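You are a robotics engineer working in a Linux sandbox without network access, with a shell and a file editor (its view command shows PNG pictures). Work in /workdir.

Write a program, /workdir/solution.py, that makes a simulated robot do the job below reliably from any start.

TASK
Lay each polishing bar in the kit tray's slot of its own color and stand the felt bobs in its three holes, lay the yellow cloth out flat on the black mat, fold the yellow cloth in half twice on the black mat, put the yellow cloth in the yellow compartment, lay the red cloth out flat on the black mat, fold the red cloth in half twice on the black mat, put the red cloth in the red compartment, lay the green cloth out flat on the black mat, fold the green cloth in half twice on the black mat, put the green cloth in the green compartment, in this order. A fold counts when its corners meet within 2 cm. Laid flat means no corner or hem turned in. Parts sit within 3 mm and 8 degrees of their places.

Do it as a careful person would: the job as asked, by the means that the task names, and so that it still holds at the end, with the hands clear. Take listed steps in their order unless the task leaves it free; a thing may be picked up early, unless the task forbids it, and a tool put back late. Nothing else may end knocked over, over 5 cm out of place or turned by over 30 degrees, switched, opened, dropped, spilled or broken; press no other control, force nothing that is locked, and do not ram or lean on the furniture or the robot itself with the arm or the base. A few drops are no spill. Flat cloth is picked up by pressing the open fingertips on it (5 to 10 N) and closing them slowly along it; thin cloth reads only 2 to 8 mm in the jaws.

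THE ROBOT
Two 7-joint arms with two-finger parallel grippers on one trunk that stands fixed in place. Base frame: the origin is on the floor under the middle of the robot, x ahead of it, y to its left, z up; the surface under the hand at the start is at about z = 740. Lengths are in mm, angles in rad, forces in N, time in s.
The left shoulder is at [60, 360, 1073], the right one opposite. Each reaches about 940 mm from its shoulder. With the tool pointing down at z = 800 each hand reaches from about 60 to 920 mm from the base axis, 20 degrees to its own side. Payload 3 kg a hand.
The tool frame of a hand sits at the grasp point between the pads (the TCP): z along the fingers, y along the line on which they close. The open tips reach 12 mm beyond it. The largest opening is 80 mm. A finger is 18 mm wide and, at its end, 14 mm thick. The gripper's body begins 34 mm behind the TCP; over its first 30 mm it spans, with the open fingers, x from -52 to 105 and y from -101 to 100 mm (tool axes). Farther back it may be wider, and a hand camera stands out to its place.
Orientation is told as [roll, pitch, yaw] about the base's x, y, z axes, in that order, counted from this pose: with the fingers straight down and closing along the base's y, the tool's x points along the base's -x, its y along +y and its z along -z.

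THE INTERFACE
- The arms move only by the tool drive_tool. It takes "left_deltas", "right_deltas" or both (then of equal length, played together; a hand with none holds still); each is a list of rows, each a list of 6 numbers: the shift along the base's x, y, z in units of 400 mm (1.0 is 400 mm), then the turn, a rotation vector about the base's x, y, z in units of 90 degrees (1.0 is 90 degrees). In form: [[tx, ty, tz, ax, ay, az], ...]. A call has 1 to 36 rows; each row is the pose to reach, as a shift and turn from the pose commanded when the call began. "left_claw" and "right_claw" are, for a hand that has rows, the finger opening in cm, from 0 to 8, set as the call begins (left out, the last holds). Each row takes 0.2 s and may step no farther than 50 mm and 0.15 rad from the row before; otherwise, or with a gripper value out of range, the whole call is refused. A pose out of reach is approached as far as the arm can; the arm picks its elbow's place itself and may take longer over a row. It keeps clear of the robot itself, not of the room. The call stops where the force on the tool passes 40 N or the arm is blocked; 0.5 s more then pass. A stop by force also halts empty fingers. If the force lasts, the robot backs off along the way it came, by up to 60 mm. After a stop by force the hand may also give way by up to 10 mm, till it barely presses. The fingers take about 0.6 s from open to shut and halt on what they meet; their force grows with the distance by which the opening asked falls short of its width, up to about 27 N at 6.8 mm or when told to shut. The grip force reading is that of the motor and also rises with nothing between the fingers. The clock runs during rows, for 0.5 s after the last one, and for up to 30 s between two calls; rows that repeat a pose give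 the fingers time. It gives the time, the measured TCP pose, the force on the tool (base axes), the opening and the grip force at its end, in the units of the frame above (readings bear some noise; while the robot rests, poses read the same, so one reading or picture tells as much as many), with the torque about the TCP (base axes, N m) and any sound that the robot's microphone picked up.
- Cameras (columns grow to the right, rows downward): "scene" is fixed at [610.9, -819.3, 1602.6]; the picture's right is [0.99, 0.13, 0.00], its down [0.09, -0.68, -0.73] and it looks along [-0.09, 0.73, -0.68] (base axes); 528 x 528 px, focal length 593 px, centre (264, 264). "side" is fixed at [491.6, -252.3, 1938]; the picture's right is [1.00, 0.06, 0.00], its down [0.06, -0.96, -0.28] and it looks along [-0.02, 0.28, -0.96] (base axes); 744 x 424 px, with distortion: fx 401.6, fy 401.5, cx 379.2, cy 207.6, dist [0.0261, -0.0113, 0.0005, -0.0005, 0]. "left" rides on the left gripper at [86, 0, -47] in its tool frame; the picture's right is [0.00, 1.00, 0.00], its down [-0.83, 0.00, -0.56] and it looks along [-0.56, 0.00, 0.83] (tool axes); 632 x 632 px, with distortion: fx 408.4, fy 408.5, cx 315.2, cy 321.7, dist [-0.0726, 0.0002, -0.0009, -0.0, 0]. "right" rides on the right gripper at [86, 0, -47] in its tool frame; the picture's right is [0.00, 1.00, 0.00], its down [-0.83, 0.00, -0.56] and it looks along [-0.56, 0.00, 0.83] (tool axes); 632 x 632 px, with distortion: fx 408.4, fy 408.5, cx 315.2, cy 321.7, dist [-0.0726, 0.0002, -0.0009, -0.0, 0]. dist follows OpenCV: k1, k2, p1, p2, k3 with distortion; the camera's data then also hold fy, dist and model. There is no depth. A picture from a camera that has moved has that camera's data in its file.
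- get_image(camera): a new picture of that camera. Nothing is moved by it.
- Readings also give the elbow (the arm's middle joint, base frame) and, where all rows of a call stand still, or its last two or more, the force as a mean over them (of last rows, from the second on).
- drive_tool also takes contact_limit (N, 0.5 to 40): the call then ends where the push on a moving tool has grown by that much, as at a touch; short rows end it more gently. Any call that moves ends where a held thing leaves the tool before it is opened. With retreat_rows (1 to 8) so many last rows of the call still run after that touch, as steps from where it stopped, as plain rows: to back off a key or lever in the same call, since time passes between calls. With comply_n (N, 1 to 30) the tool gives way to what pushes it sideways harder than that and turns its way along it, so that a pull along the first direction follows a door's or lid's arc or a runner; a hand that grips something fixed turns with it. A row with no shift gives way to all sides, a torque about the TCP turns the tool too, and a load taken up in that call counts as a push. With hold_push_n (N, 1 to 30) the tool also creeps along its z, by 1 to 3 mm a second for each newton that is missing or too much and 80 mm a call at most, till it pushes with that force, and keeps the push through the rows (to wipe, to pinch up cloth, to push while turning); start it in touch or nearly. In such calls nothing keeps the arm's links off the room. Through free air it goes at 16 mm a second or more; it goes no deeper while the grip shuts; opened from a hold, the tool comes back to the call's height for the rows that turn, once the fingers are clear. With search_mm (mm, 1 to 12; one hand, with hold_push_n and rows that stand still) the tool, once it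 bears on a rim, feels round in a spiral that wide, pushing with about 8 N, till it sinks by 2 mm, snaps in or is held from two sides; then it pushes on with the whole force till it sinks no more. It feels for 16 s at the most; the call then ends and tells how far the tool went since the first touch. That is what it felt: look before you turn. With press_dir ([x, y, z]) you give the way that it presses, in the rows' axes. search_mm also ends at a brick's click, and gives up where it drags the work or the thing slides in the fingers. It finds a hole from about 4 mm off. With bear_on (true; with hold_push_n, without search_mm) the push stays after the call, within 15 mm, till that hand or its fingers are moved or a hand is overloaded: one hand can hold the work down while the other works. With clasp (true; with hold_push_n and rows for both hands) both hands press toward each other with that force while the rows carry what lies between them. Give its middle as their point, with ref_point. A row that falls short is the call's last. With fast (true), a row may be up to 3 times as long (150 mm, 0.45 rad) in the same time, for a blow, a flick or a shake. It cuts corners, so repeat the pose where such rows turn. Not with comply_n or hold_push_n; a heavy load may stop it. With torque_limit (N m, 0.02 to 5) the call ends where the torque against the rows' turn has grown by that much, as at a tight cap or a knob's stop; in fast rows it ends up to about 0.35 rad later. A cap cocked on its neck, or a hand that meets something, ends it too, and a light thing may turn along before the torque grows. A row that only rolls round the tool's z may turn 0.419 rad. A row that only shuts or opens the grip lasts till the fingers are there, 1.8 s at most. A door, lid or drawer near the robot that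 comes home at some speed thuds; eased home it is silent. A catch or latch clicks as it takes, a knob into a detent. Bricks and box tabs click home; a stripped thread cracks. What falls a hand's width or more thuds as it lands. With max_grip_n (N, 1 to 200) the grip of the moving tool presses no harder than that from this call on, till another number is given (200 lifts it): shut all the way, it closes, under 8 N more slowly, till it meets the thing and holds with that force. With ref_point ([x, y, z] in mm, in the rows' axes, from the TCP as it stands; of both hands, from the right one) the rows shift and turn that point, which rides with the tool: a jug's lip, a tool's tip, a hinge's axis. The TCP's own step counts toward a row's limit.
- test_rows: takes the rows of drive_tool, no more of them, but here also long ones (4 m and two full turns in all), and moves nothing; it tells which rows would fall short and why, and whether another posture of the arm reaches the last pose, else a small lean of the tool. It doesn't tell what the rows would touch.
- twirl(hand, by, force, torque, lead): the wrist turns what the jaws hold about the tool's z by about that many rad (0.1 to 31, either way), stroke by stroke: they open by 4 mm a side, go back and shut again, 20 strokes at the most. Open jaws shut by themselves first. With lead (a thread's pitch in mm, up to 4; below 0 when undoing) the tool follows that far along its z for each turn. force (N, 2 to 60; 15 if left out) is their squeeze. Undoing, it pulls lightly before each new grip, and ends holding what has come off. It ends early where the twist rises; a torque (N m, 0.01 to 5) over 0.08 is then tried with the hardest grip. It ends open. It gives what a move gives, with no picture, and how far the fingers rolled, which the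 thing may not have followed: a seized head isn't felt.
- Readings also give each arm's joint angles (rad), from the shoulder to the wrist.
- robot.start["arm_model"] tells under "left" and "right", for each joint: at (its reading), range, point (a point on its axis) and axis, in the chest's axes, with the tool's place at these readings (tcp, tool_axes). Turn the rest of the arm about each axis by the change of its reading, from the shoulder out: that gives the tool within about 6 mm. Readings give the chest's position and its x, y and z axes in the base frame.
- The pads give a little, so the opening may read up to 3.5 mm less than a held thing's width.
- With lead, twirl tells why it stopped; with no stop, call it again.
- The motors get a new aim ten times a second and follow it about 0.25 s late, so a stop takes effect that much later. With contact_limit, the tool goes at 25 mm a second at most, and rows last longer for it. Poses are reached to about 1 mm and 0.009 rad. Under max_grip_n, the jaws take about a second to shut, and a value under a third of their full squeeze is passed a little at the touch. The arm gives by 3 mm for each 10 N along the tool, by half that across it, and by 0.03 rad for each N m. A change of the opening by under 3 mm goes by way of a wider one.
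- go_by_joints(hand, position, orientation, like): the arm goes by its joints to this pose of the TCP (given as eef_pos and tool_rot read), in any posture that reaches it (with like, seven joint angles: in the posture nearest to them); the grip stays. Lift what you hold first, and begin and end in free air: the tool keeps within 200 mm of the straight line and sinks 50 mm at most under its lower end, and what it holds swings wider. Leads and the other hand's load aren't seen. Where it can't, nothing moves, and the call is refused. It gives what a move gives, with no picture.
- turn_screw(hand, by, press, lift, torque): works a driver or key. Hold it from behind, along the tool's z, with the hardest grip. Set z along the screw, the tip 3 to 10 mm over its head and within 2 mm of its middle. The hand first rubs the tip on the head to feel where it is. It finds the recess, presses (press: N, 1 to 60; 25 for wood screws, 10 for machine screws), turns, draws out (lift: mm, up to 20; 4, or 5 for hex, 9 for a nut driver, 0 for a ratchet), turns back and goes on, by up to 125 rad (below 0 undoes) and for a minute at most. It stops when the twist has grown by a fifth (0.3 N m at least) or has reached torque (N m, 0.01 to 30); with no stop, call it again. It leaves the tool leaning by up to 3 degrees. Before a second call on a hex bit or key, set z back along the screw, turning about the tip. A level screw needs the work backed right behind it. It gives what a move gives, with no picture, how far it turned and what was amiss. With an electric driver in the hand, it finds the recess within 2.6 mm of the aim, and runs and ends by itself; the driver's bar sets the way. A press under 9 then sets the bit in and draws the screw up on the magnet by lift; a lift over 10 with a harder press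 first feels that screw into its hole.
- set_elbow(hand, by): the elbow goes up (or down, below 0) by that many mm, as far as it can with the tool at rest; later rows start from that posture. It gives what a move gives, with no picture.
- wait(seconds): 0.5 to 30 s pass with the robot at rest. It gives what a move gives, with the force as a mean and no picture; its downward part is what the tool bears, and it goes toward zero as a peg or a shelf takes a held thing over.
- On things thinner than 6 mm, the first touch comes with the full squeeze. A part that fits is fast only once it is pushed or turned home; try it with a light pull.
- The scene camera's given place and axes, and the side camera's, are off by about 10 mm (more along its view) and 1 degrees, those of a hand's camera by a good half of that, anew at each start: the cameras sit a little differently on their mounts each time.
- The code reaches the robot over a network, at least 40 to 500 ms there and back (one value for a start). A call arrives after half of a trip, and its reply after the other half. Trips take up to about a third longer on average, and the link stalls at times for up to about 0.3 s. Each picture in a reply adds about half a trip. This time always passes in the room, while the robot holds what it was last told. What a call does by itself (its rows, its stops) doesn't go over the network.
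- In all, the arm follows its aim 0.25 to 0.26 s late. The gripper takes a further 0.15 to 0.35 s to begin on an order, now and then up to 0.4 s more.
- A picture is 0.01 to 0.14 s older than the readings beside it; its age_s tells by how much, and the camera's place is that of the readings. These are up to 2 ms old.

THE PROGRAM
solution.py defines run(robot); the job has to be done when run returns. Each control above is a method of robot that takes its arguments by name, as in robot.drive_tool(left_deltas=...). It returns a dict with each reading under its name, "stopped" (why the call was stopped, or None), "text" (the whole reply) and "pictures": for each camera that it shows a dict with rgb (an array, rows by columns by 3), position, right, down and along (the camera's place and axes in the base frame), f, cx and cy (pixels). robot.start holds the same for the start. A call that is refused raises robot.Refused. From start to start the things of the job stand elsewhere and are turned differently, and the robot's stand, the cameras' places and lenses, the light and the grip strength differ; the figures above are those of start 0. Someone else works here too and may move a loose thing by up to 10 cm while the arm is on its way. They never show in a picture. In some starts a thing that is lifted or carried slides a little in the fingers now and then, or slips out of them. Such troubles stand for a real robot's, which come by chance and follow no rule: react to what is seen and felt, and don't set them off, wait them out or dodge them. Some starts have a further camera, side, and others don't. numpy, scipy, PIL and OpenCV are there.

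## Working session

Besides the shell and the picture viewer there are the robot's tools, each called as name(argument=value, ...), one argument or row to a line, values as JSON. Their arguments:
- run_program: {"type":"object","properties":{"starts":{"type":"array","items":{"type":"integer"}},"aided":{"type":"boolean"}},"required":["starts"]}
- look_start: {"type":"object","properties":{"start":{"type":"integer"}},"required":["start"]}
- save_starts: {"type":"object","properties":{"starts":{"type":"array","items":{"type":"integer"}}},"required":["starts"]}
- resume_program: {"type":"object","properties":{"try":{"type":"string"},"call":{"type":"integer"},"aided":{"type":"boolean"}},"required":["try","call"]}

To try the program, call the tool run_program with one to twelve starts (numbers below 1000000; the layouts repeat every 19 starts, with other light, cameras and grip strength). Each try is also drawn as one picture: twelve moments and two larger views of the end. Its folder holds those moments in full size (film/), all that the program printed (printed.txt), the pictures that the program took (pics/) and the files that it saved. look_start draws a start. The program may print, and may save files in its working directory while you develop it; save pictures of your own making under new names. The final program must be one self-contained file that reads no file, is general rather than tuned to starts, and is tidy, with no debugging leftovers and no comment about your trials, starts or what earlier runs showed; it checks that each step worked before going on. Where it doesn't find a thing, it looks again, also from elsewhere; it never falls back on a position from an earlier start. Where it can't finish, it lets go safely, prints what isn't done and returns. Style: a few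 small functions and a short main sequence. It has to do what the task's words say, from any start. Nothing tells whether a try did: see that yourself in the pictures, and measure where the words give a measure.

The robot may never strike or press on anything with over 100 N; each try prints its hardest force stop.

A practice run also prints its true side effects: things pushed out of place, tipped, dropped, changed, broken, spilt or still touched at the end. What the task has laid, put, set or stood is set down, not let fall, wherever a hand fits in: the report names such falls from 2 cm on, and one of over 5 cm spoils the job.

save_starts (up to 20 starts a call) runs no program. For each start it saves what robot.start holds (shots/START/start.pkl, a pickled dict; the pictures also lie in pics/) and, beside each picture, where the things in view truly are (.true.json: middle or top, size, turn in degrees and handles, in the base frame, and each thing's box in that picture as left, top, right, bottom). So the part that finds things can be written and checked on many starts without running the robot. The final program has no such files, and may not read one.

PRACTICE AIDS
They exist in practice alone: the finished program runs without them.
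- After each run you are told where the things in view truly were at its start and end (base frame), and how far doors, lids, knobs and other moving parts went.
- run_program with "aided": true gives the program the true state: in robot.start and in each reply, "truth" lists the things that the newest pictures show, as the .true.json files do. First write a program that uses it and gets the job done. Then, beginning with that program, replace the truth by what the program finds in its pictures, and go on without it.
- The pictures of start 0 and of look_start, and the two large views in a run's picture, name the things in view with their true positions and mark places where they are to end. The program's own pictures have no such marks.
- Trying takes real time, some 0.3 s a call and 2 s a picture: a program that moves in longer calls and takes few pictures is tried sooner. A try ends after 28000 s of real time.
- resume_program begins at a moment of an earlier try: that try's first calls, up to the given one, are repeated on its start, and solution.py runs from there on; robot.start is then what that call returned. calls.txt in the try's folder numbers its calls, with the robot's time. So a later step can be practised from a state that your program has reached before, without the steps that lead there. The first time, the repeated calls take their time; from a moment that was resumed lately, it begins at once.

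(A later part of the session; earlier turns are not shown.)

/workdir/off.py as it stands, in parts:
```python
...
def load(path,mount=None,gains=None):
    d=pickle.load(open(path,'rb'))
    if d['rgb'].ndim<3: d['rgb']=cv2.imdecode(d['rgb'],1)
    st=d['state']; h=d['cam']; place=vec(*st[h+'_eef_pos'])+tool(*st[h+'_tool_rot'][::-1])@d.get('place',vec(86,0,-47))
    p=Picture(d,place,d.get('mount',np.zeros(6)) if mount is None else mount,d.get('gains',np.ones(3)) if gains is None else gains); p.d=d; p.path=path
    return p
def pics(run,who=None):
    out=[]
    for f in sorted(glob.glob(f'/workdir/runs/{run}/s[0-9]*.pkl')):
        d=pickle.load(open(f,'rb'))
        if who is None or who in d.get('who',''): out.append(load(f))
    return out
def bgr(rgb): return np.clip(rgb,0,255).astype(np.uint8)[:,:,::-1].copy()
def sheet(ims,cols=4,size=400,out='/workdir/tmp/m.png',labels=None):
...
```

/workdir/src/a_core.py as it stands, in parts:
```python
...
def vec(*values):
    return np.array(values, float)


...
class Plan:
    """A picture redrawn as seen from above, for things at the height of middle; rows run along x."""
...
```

```bash
cd /workdir; for s in 0 1 2 3 4 5 6 7 8 9 10 11; do echo "== $s"; grep -E "^(TRAIL|CLOTH|FLAT|MISSED|across|side|Trouble|.*Trouble:|.*Error)" runs/011_start$s/log.txt | cut -c1-40 | awk '{printf "%s %s %s | ", $1,$2,$3}'; echo; done; grep ACC runs/011_start0/log.txt runs/011_start1/log.txt | cut -c1-700
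cat > tmp/v19.py <<'E'
from off import *
import sys
run=sys.argv[1]; ims=[];lab=[]; N=int(sys.argv[2])
for s in sys.argv[3:]:
    P=[p for p in pics('%s_start%s'%(run,s)) if p.d['who'].endswith(('top_view','open_up'))][:N]
    for p in P:
        pl=Plan(p,vec(480,150,745),230,2.0); ims.append(bgr(pl.rgb*1.4)[::-1,::-1].copy()); lab.append(s+p.path[-8:-4]+p.d['who'][-4:])
    for k in range(N-len(P)): ims.append(ims[-1]*0); lab.append('')
sheet(ims,N,min(230,1950//N),labels=lab)
E
./py tmp/v19.py 011 12 0 1 2 3 4 5 6 7 8 9 10 11
```

```text
== 0
TRAIL 203.74 area | CLOTH area 0.31 | TRAIL 212.74 area | TRAIL 241.80 area | TRAIL 267.67 area | TRAIL 252.78 area | side [531.8,205.5,748.3] 2.44 | CLOTH area 0.49 | CLOTH area 0.48 | CLOTH area 0.48 | CLOTH area 0.48 | <run_path>.Trouble: not flat | 
== 1
TRAIL 172.31 area | TRAIL 246.28 area | CLOTH area 0.58 | TRAIL 230.39 area | TRAIL 188.91 area | TRAIL 189.26 area | TRAIL 200.45 area | side [480.1,170.8,748.3] 2.07 | CLOTH area 0.39 | TRAIL 219.19 area | TRAIL 201.90 area | CLOTH area 0.43 | TRAIL 237.12 area | TRAIL 261.90 area | CLOTH area 0.41 | TRAIL 265.34 area | CLOTH area 0.37 | <run_path>.Trouble: not flat | 
== 2
TRAIL 205.83 area | CLOTH area 0.46 | TRAIL 270.90 area | side [508.9,142.1,748.3] 2.12 | CLOTH area 0.40 | CLOTH area 0.36 | CLOTH area 0.36 | CLOTH area 0.50 | <run_path>.Trouble: not flat | 
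== 3
TRAIL 219.21 area | TRAIL 173.53 area | TRAIL 214.96 area | CLOTH area 0.38 | CLOTH area 0.38 | TRAIL 192.81 area | TRAIL 232.13 area | TRAIL 294.18 area | side [487.9,122.0,748.0] 2.00 | CLOTH area 0.66 | CLOTH area 0.78 | CLOTH area 0.29 | <run_path>.Trouble: not flat | 
== 4
TRAIL 180.41 area | TRAIL 207.58 area | TRAIL 240.17 area | TRAIL 200.26 area | side [492.9,177.1,748.3] 2.18 | CLOTH area 0.27 | CLOTH area 0.28 | TRAIL 252.35 area | CLOTH area 0.31 | TRAIL 227.84 area | TRAIL 185.95 area | TRAIL 224.17 area | TRAIL 198.48 area | side [514.9,188.1,748.3] 2.30 | CLOTH area 0.61 | CLOTH area 0.59 | <run_path>.Trouble: not flat | 
== 5
TRAIL 272.78 area | side [443.0,122.8,748.5] 1.80 | CLOTH area 0.42 | TRAIL 209.72 area | TRAIL 230.04 area | TRAIL 207.54 area | TRAIL 220.79 area | side [447.0,145.8,748.5] 1.86 | CLOTH area 0.42 | CLOTH area 0.40 | CLOTH area 0.42 | CLOTH area 0.46 | <run_path>.Trouble: not flat | 
== 6
TRAIL 151.51 area | TRAIL 241.02 area | TRAIL 201.64 area | TRAIL 260.83 area | side [495.9,162.4,747.8] 2.12 | CLOTH area 0.39 | TRAIL 239.02 area | TRAIL 199.74 area | TRAIL 262.26 area | TRAIL 229.62 area | side [509.9,171.4,747.8] 2.21 | CLOTH area 0.28 | CLOTH area 0.36 | CLOTH area 0.37 | TRAIL 233.14 area | TRAIL 192.89 area | TRAIL 201.74 area | CLOTH area 0.34 | <run_path>.Trouble: not flat | 
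== 7
TRAIL 157.52 area | TRAIL 242.39 area | CLOTH area 0.34 | TRAIL 223.24 area | TRAIL 204.08 area | TRAIL 219.23 area | TRAIL 245.80 area | side [552.9,187.1,748.2] 2.43 | CLOTH area 0.55 | CLOTH area 0.80 | CLOTH area 0.85 | CLOTH area 0.84 | <run_path>.Trouble: not flat | 
== 8
TRAIL 200.89 area | CLOTH area 0.35 | TRAIL 255.86 area | TRAIL 249.61 area | TRAIL 223.24 area | CLOTH area 0.41 | TRAIL 258.55 area | TRAIL 226.14 area | CLOTH area 0.45 | CLOTH area 0.51 | CLOTH area 0.58 | <run_path>.Trouble: not flat | 
== 9
TRAIL 218.16 area | CLOTH area 0.35 | TRAIL 201.44 area | CLOTH area 0.25 | TRAIL 205.47 area | TRAIL 260.66 area | TRAIL 229.05 area | TRAIL 198.97 area | side [395.1,171.0,747.7] 1.57 | CLOTH area 0.55 | CLOTH area 0.53 | <run_path>.Trouble: stopped in | 
== 10
TRAIL 175.43 area | TRAIL 228.90 area | CLOTH area 0.38 | CLOTH area 0.37 | TRAIL 207.69 area | CLOTH area 0.40 | TRAIL 226.40 area | TRAIL 246.90 area | CLOTH area 0.38 | TRAIL 272.44 area | side [547.9,209.1,748.4] 2.48 | CLOTH area 0.46 | <run_path>.Trouble: not flat | 
== 11
TRAIL 183.39 area | TRAIL 194.29 area | TRAIL 203.61 area | TRAIL 205.84 area | side [510.0,176.3,747.5] 2.23 | CLOTH area 0.52 | CLOTH area 0.70 | CLOTH area 0.93 | CLOTH area 0.88 | CLOTH area 0.79 | <run_path>.Trouble: not flat | 
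runs/011_start0/log.txt:ACC left [((0, 0, 0), [0.0, -0.2, 0.0]), ((2, 0, 0), [0.2, 0.0, 0.2]), ((0, 0, 0), [0.4, 0.1, 0.1]), ((0, 2, 0), [0.1, 0.3, 1.0]), ((-2, 0, 0), [0.2, -0.1, 1.1]), ((0, 0, -20), [0.1, 0.0, 1.3]), ((0, 0, 0), [0.1, 0.1, 1.4]), ((0, -2, 0), [0.7, -0.4, 1.8]), ((60, 0, 0), [2.2, 1.4, 2.1]), ((0, 0, 0), [1.8, 1.5, 1.6]), ((0, 0, -60), [1.6, 0.9, 2.0]), ((0, 0, 0), [1.6, 0.8, 2.1]), ((1, 0, 0), [1.6, -0.1, 2.1]), ((1, 0, 0), [1.1, 0.6, 2.1]), ((-62, 0, 80), [0.5, 0.4, 0.1]), ((0, 0, 0), [0.3, 0.4, 0.1])]
runs/011_start0/log.txt:ACC right [((0, 0, 0), [0.0, 0.0, 0.0]), ((2, 0, 0), [1.2, 0.6, 0.2]), ((0, 0, 0), [1.2, 0.4, -0.7]), ((0, 2, 0), [1.7, 1.7, -0.8]), ((-2, 0, 0), [1.6, 0.9, -0.9]), ((0, 0, -20), [1.7, 0.6, -1.0]), ((0, 0, 0), [1.7, 0.6, -1.0]), ((0, -2, 0), [2.0, 0.8, -0.9]), ((60, 0, 0), [1.3, 0.0, -1.1]), ((0, 0, 0), [2.3, 1.4, -1.2]), ((0, 0, -60), [1.4, 1.0, -1.4]), ((0, 0, 0), [1.2, 0.8, -1.6]), ((1, 0, 0), [1.8, 0.8, -2.1]), ((1, 0, 0), [1.9, 1.1, -1.3]), ((-62, 0, 80), [3.2, 0.2, -1.4]), ((0, 0, 0), [2.1, 0.1, -1.7])]
runs/011_start1/log.txt:ACC left [((0, 0, 0), [-0.1, 0.0, 0.0]), ((2, 0, 0), [-0.1, 0.6, -0.1]), ((0, 0, 0), [0.0, 0.6, -0.1]), ((0, 2, 0), [0.2, -0.4, -0.2]), ((-2, 0, 0), [0.4, 0.1, -0.1]), ((0, 0, -20), [0.2, 0.1, 1.3]), ((0, 0, 0), [0.2, 0.1, 1.4]), ((0, -2, 0), [0.6, -0.2, 0.3]), ((60, 0, 0), [1.5, -0.7, 0.5]), ((0, 0, 0), [1.3, -0.8, -0.6]), ((0, 0, -60), [0.9, -2.4, 0.3]), ((0, 0, 0), [0.8, -2.5, 0.4]), ((1, 0, 0), [0.1, -1.4, 0.6]), ((1, 0, 0), [0.3, -1.7, -0.4]), ((-62, 0, 80), [-1.0, -0.8, 0.3]), ((0, 0, 0), [-0.7, -0.9, 0.2])]
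runs/011_start1/log.txt:ACC right [((0, 0, 0), [-0.2, -1.1, 0.0]), ((2, 0, 0), [-0.6, -1.5, -1.0]), ((0, 0, 0), [-0.7, -1.5, -1.0]), ((0, 2, 0), [-1.3, -0.6, -0.6]), ((-2, 0, 0), [-1.6, -1.3, -1.3]), ((0, 0, -20), [-0.1, 0.1, -0.2]), ((0, 0, 0), [-0.1, 0.1, -0.2]), ((0, -2, 0), [0.6, -0.3, -0.2]), ((60, 0, 0), [0.2, -1.2, -1.5]), ((0, 0, 0), [0.1, -1.1, -1.8]), ((0, 0, -60), [0.8, -0.2, -1.0]), ((0, 0, 0), [0.7, -0.4, -1.2]), ((1, 0, 0), [0.6, -0.7, -1.2]), ((1, 0, 0), [-0.4, -0.7, -1.2]), ((-62, 0, 80), [-1.4, 0.1, -2.2]), ((0, 0, 0), [-1.8, 0.0, -1.3])]
```

View /workdir/tmp/m.png

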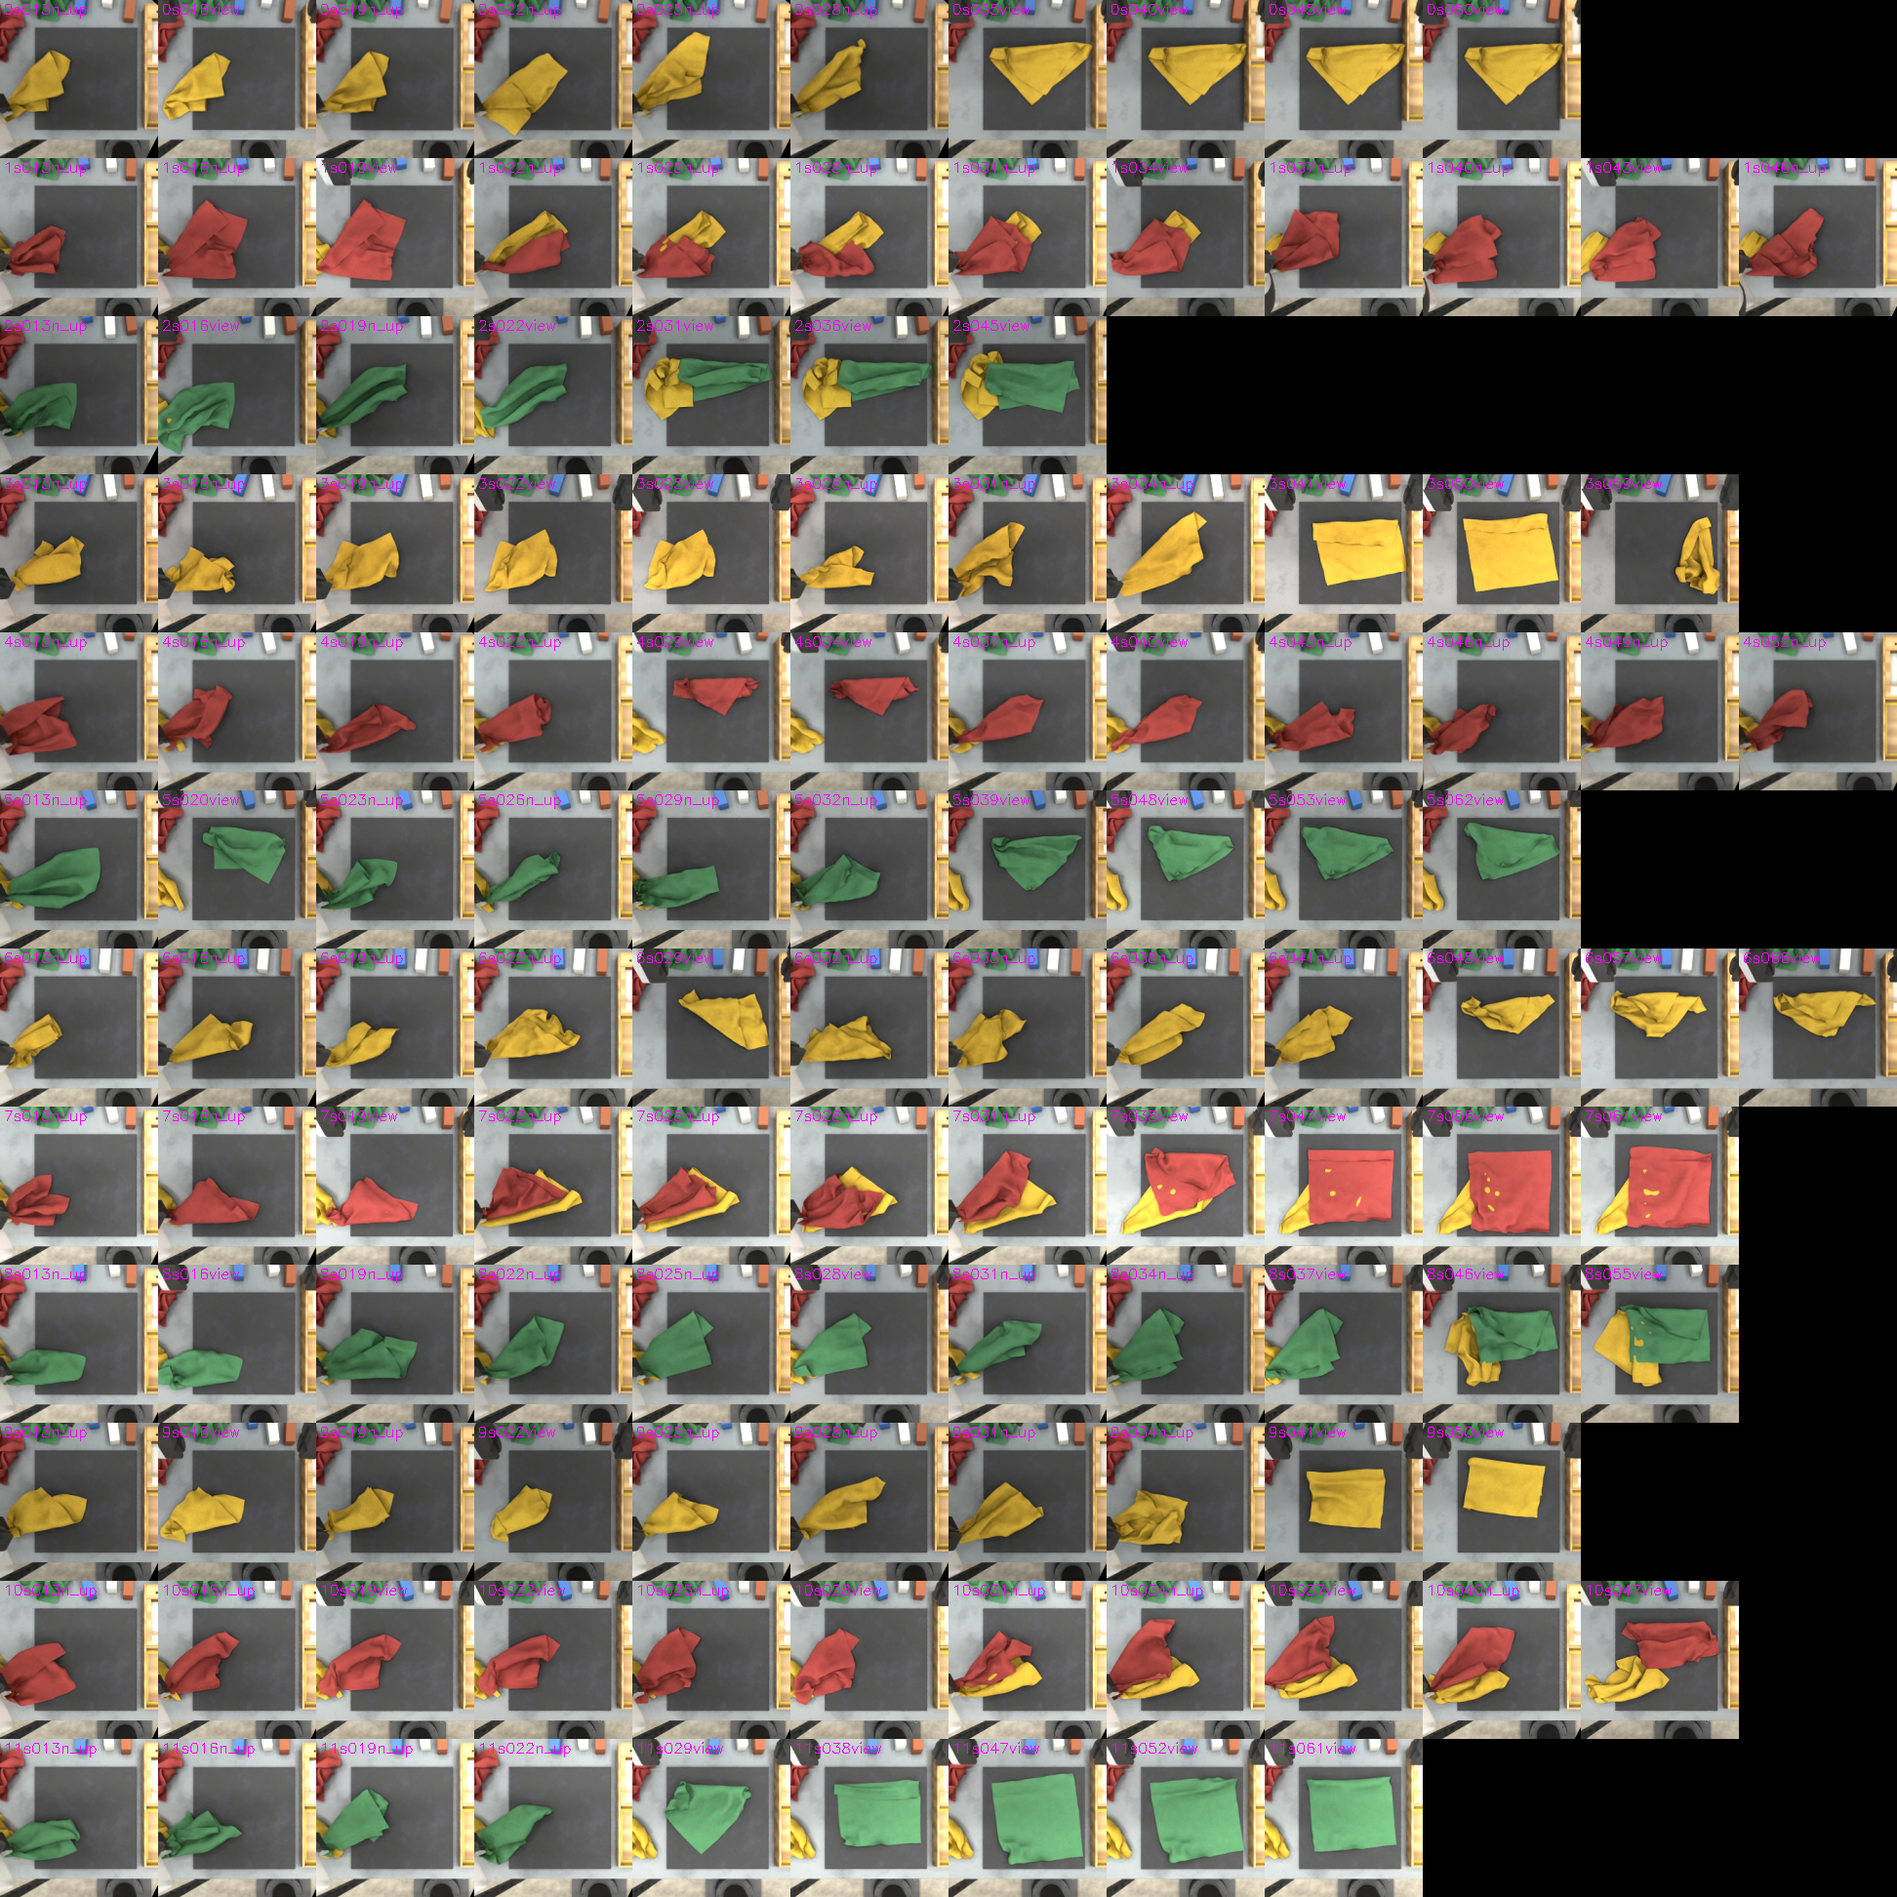

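```bash
cd /workdir; cat > tmp/v20.py <<'E'
from off import *
import sys
run,a,b=sys.argv[1],int(sys.argv[2]),int(sys.argv[3]); ims=[];lab=[]
for k in range(a,b+1):
    p=load('runs/%s/s%03d.pkl'%(run,k)); ims.append(bgr(p.rgb*1.3)); lab.append('%d %s %s'%(k,p.d['cam'][0],p.d['who'][-12:]))
sheet(ims,int(sys.argv[4]) if len(sys.argv)>4 else 5,int(sys.argv[5]) if len(sys.argv)>5 else 380,labels=lab)
E
./py tmp/v20.py 011_start11 29 47; sed -n '/pic 38/,/pic 47/p' runs/011_start11/log.txt | grep -v "pic " | cut -c1-200
```

```text
CLOTH area 0.70 (array([491.63977051, 122.65220642, 744.5486653 ]), 250.69171142578125, 187.29974365234375, np.float64(-1.5059770123615097)) [(13, [586.0, 5.0], [573.0, 251.0]), (50, [403.0, 223.0], [
t230 spread/pinch n12 l[544.2,236.1,882.8] F[-1,0,0] w40.3 g0 r[558.3,17.2,880.0] F[1,0,0] w40.1 g0 
t233 spread/pinch n7 l[547.4,237.4,760.4] F[0,0,0] w40.3 g0 r[557.7,16.0,759.6] F[0,0,0] w40.1 g0 
t235 spread/pinch n4 l[547.5,237.3,757.6] F[0,2,6] w39.8 g0 r[558.1,16.4,757.0] F[-2,-1,7] w40.1 g0 
t241 spread/pinch n1 l[548.0,237.1,757.7] F[0,0,7] w1.8 g23 r[559.8,16.4,757.0] F[1,0,5] w2.7 g4 
t242 spread/pinch n2 l[546.8,237.5,785.6] F[0,1,-1] w1.8 g23 r[558.1,16.0,783.7] F[0,-1,0] w2.3 g2 
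t246 spread/lay n16 l[334.8,242.6,1031.9] F[-1,0,1] w1.8 g23 r[335.1,18.6,1031.7] F[0,0,0] w2.3 g3 
t252 spread/lay n23 l[564.6,241.6,761.8] F[2,1,0] w1.8 g23 r[563.9,17.2,761.2] F[-1,0,0] w2.2 g3 
t254 spread n5 l[588.8,241.6,760.9] F[0,-1,0] w39.4 g0 r[588.7,17.8,760.9] F[0,0,0] w40.3 g0 
t254 spread/let_go n1 l[589.0,241.7,760.7] F[0,0,0] w39.4 g0 r[588.7,17.9,761.1] F[0,0,0] w40.3 g0 
t256 spread/let_go n5 l[589.5,242.7,900.4] F[0,0,0] w39.4 g0 r[588.1,18.4,899.2] F[0,-1,-1] w40.3 g0 
t258 spread/top_view/take_over n8 l[428.1,426.8,1058.9] F[-1,0,1] w39.4 g0 
t261 spread/top_view/travel n13 r[478.6,129.4,1058.1] F[0,-1,0] w79.8 g0 
```

View /workdir/tmp/m.png

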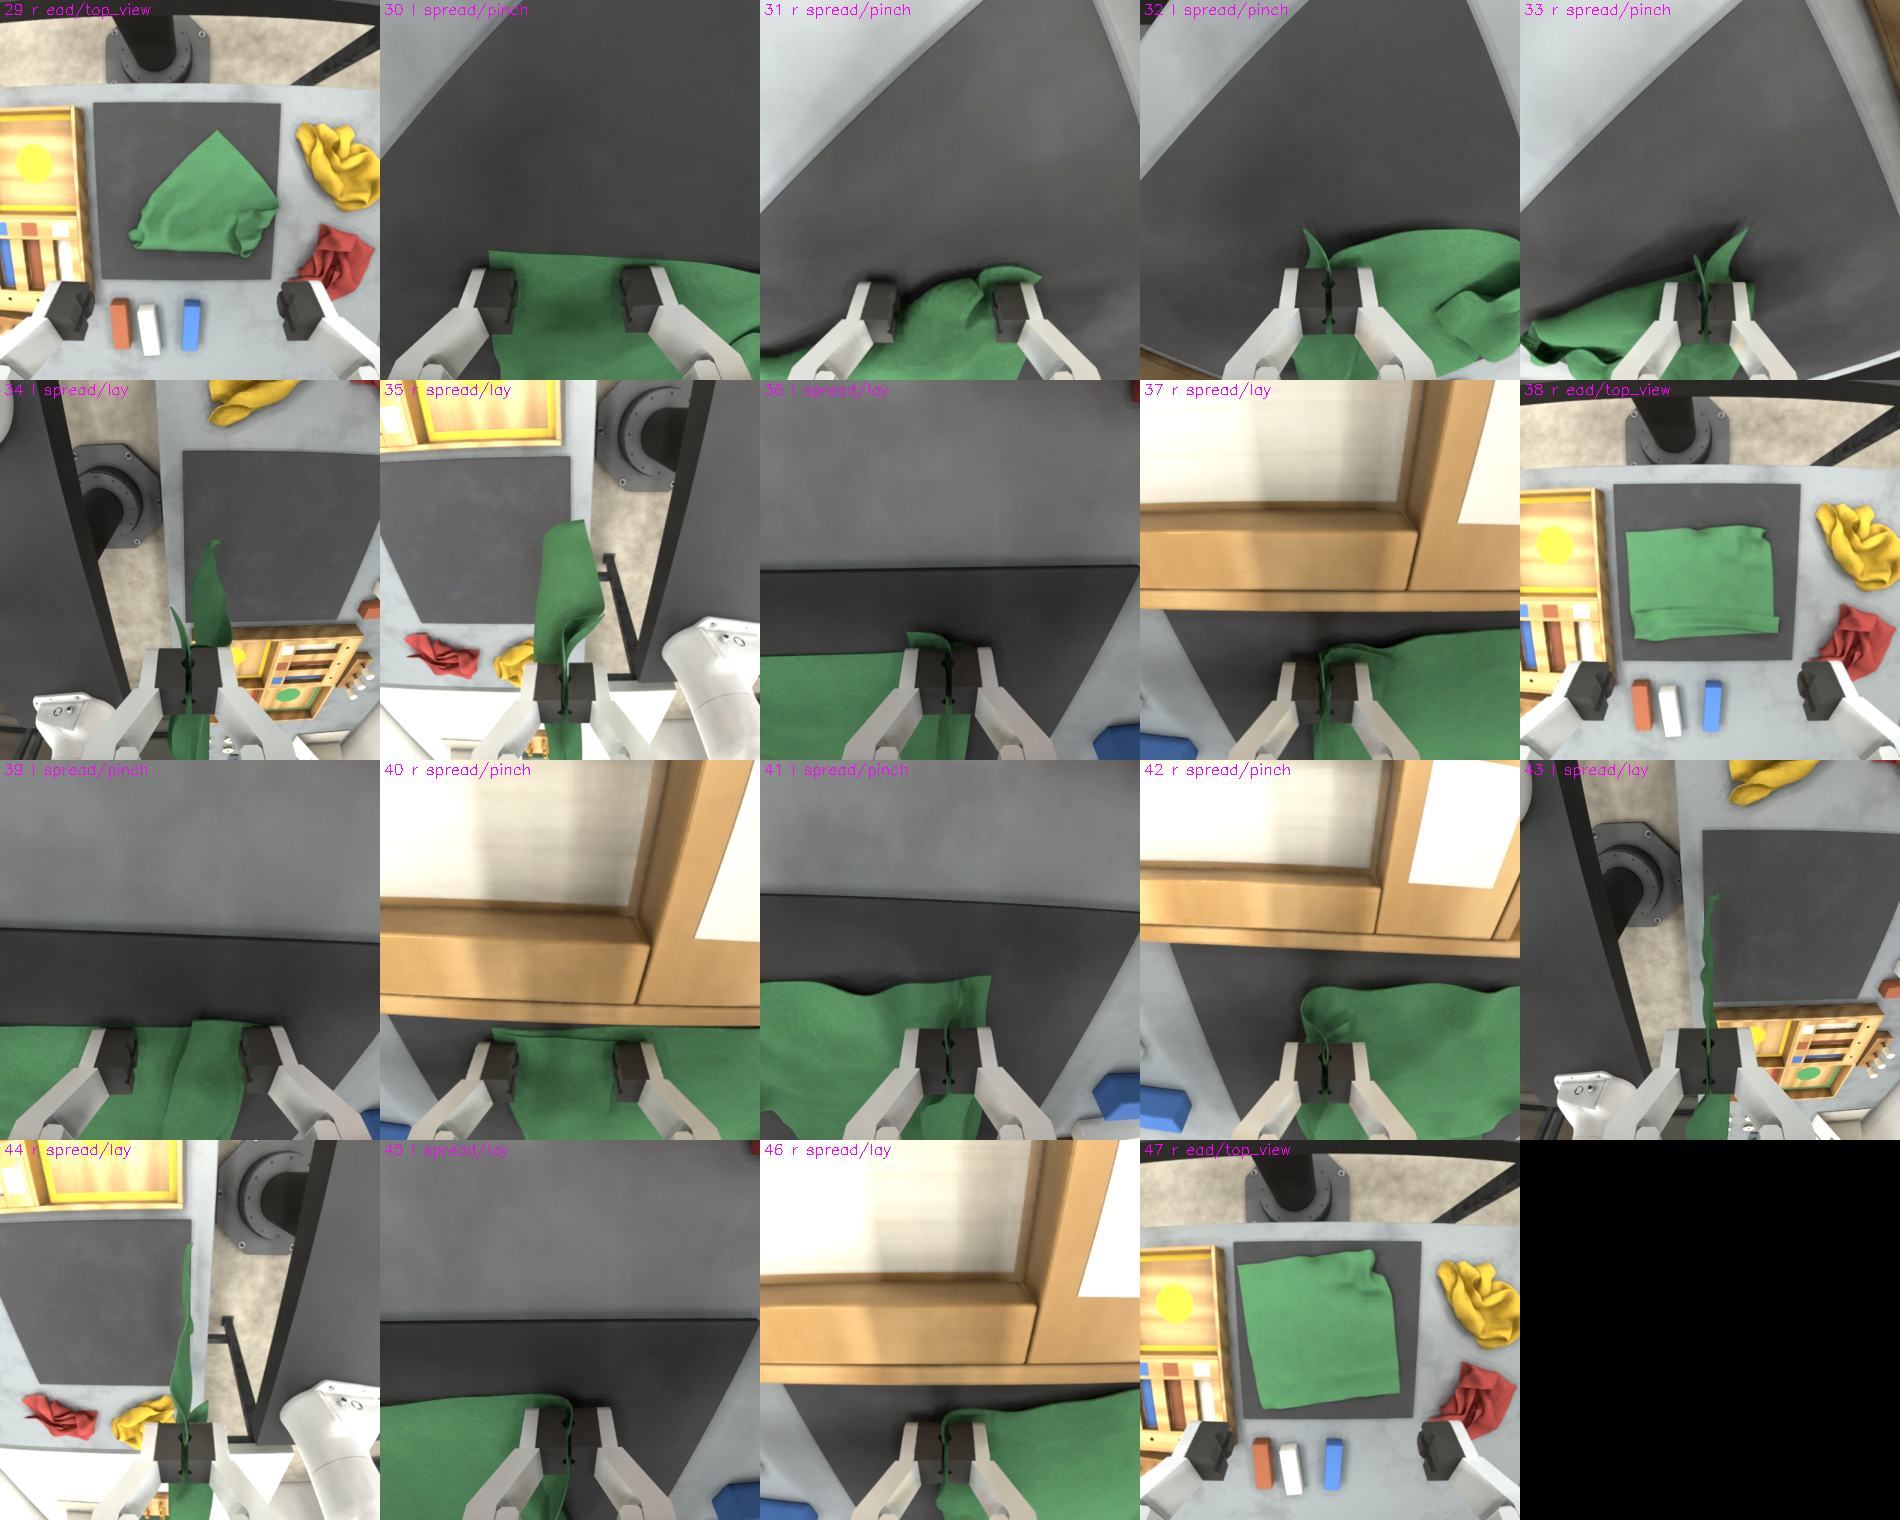

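```bash
cd /workdir; for s in 0 5 9 3 7; do echo == $s; grep -E "^CLOTH|spread/pinch n2|stopped" runs/011_start$s/log.txt | cut -c1-170 | tail -9; done; grep -h "stopped" runs/011_start{2,4,8,11}/log.txt | cut -c1-260; ./py tmp/v20.py 011_start9 41 54 5 380
```

```text
== 0
t280 spread/pinch n7 l[434.9,146.1,767.8] F[0,1,0] w40.5 g0 r[589.2,-7.6,785.3] F[1,0,2] w45.2 g0 stopped in row 7 (right hand): the force on the tool passed its limit at
t284 spread/pinch n2 l[433.4,146.2,789.6] F[-1,-1,0] w0.0 g19 r[588.8,-8.2,815.0] F[0,0,-1] w0.0 g21 
CLOTH area 0.48 (array([552.34918213, 109.58387756, 745.25788897]), 243.8740997314453, 198.11282348632812, np.float64(-0.8647975815580433)) [(37, [406.0, 137.0], [580.0, 
t300 spread/pinch n7 l[436.0,148.8,785.4] F[0,0,0] w39.9 g0 r[590.6,1.4,786.3] F[0,0,0] w39.9 g0 stopped in row 7 (right hand): the force on the tool passed its limit at 
t304 spread/pinch n2 l[435.5,148.6,806.2] F[-1,0,0] w0.0 g21 r[590.6,0.1,811.6] F[0,0,0] w0.4 g20 
CLOTH area 0.48 (array([552.87164307, 109.63795471, 745.25788897]), 243.98049926757812, 198.3557891845703, np.float64(-0.8599350488817223)) [(38, [406.0, 136.0], [579.0, 
t320 spread/pinch n7 l[433.6,146.5,768.3] F[1,-1,0] w39.9 g0 r[590.0,3.5,785.3] F[-4,1,4] w40.7 g1 stopped in row 7 (right hand): the force on the tool passed its limit a
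t325 spread/pinch n2 l[433.9,147.7,787.7] F[0,0,1] w0.0 g21 r[590.8,3.3,813.6] F[0,0,-1] w0.3 g21 
CLOTH area 0.48 (array([552.99005127, 109.5803833 , 745.25788897]), 243.91207885742188, 198.2772674560547, np.float64(-0.8597848465962419)) [(38, [406.0, 136.0], [578.0, 
== 5
CLOTH area 0.42 (array([533.77813721, 134.25724792, 745.54879624]), 242.88316345214844, 145.1160430908203, np.float64(1.3002979896111126)) [(81, [569.0, 11.0], [604.0, 22
CLOTH area 0.42 (array([498.12017822, 121.02698517, 745.54879624]), 262.1120300292969, 157.50924682617188, np.float64(-1.5404827500454474)) [(32, [576.0, -5.0], [566.0, 2
t252 spread/pinch n2 l[539.5,236.0,785.0] F[1,0,0] w4.5 g4 r[547.9,6.4,784.8] F[0,0,0] w1.8 g23 
CLOTH area 0.40 (array([558.84124756, 132.64942932, 745.54879624]), 218.93276977539062, 177.503173828125, np.float64(-1.1621893516672888)) [(52, [542.0, 7.0], [603.0, 253
t281 spread/pinch n2 l[571.7,247.9,786.4] F[0,1,0] w13.4 g20 r[515.2,26.3,782.6] F[-1,0,0] w0.1 g18 
CLOTH area 0.42 (array([559.72595215, 138.61819458, 745.54879624]), 225.0767822265625, 176.78274536132812, np.float64(-1.1554381051458833)) [(43, [569.0, 26.0], [594.0, 2
t304 spread/pinch n2 l[567.1,258.3,783.8] F[0,0,0] w6.2 g8 r[545.3,41.8,784.5] F[0,0,0] w1.9 g23 
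CLOTH area 0.46 (array([561.02539062, 118.73373413, 745.54879624]), 243.62429809570312, 181.66249084472656, np.float64(-1.2417156694538258)) [(40, [451.0, 205.0], [529.0,
== 9
CLOTH area 0.25 (array([440.52386475, 241.42149353, 744.6715445 ]), 208.99534606933594, 105.02271270751953, np.float64(-0.7976266001747652)) [(97, [364.0, 286.0], [501.0,
t206 spread/open_up/pinch n4 l[455.7,163.9,757.4] F[0,1,1] w39.9 g0 stopped in row 4 (left hand): the force on the tool passed its limit at 40 N (the readings are from 
CLOTH area 0.55 (array([489.72814941, 143.40982056, 744.6715445 ]), 229.33876037597656, 170.05633544921875, np.float64(1.555010173117343)) [(43, [572.0, 36.0], [565.0, 25
t348 spread/pinch n2 l[537.1,241.0,785.9] F[0,0,1] w3.0 g42 r[544.0,47.2,783.1] F[0,1,0] w2.1 g8 
CLOTH area 0.53 (array([520.08422852, 143.51367188, 744.6715445 ]), 224.2122802734375, 154.2858428955078, np.float64(1.4436562174061867)) [(38, [580.0, 24.0], [604.0, 242
t386 spread/pinch n2 l[575.0,231.8,787.2] F[0,-1,-1] w3.5 g42 r[552.2,39.2,783.3] F[0,0,0] w2.2 g8 
t394 spread/lay n23 l[356.3,244.8,949.0] F[3,0,-1] w3.5 g42 r[356.0,15.7,947.0] F[3,0,-1] w0.1 g0 stopped in row 8 (right hand): the held thing left the tool; the command
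    raise Trouble(self.state["stopped"])
<run_path>.Trouble: stopped in row 8 (right hand): the held thing left the tool; the commanded pose is now the measured one
== 3
CLOTH area 0.38 (array([452.1461792 , 251.19976807, 744.98302994]), 225.87303161621094, 142.86672973632812, np.float64(-1.3063299163220874)) [(67, [371.0, 345.0], [414.0,
CLOTH area 0.38 (array([453.10412598, 247.73831177, 744.98302994]), 218.98593139648438, 143.7929229736328, np.float64(-1.3121498886998055)) [(71, [382.0, 342.0], [413.0, 
CLOTH area 0.66 (array([495.57992554, 103.43848419, 744.98302994]), 254.06240844726562, 184.4215545654297, np.float64(-1.402183408961628)) [(18, [575.0, -6.0], [565.0, 23
t327 spread/pinch n2 l[537.6,222.3,784.3] F[1,0,1] w2.2 g8 r[546.1,4.4,783.7] F[-1,-1,0] w2.5 g5 
CLOTH area 0.78 (array([489.81958008, 123.58479309, 744.98302994]), 244.74224853515625, 220.0062255859375, np.float64(-1.4038694895372705)) [(15, [370.0, 223.0], [403.0, 
t356 spread/pinch n4 l[399.6,212.7,756.7] F[0,0,0] w40.3 g0 r[429.4,3.4,757.0] F[-1,0,0] w39.6 g0 stopped in row 4 (left hand): the force on the tool passed its limit at 
t364 spread/pinch n2 l[400.0,211.5,785.9] F[0,0,0] w1.2 g0 r[428.7,3.5,786.0] F[0,0,0] w2.3 g6 
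CLOTH area 0.29 (array([464.65698242,  46.90739059, 744.98302994]), 222.5991668701172, 125.23737335205078, np.float64(0.17945584505347156)) [(65, [361.0, -4.0], [580.0, 9
== 7
CLOTH area 0.34 (array([435.93502808, 218.15914917, 745.23518413]), 267.3394470214844, 137.30548095703125, np.float64(-1.498580294654464)) [(71, [397.0, 349.0], [382.0, 9
CLOTH area 0.55 (array([518.86755371, 138.42636108, 745.23518413]), 240.16392517089844, 195.259521484375, np.float64(-1.2412480183664076)) [(39, [392.0, 212.0], [486.0, 3
t319 spread/pinch n2 l[421.8,212.4,785.1] F[0,0,-1] w2.3 g3 r[505.9,27.5,784.0] F[0,0,-1] w2.8 g3 
CLOTH area 0.80 (array([474.91506958, 128.54081726, 745.23518413]), 250.07435607910156, 216.91561889648438, np.float64(1.5662765429508685)) [(2, [582.0, 5.0], [583.0, 251
t359 spread/pinch n2 l[552.7,238.3,784.9] F[0,0,-1] w1.5 g25 r[555.5,19.8,783.0] F[0,-1,0] w1.9 g25 
CLOTH area 0.85 (array([460.20465088, 124.2190094 , 745.23518413]), 242.62278747558594, 240.0348358154297, np.float64(-1.5559999775080655)) [(17, [344.0, 12.0], [580.0, 7
t398 spread/pinch n2 l[545.3,232.8,784.2] F[0,1,1] w0.4 g0 r[552.3,20.1,784.0] F[-1,-1,0] w2.5 g3 
CLOTH area 0.84 (array([472.76660156, 119.93965912, 745.23518413]), 240.2611846923828, 237.07325744628906, np.float64(1.5444921515501298)) [(20, [361.0, 242.0], [363.0, 6
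t108 spread/open_up/pinch n1 l[478.2,163.6,757.0] F[-1,0,0] w21.9 g0 stopped in row 1 (left hand): the force on the tool passed its limit at 40 N (the readings are from 
t420 spread/pinch n1 l[410.0,177.8,757.6] F[0,0,2] w0.0 g0 r[525.3,3.3,756.8] F[0,0,1] w2.3 g3 stopped in row 1 (left hand): the force on the tool passed its limit at 40 N (the readings are from 
t275 spread/open_up/pinch n4 l[529.3,144.7,756.9] F[-1,-2,2] w39.5 g0 stopped in row 4 (left hand): the force on the tool passed its limit at 40 N (the readings are from 
t199 spread/pinch n4 l[402.3,190.8,756.7] F[-1,0,0] w40.1 g0 r[559.4,66.6,757.3] F[-1,0,0] w39.7 g0 stopped in row 4 (left hand): the force on the tool passed its limit at 40 N (the readings are from 
```

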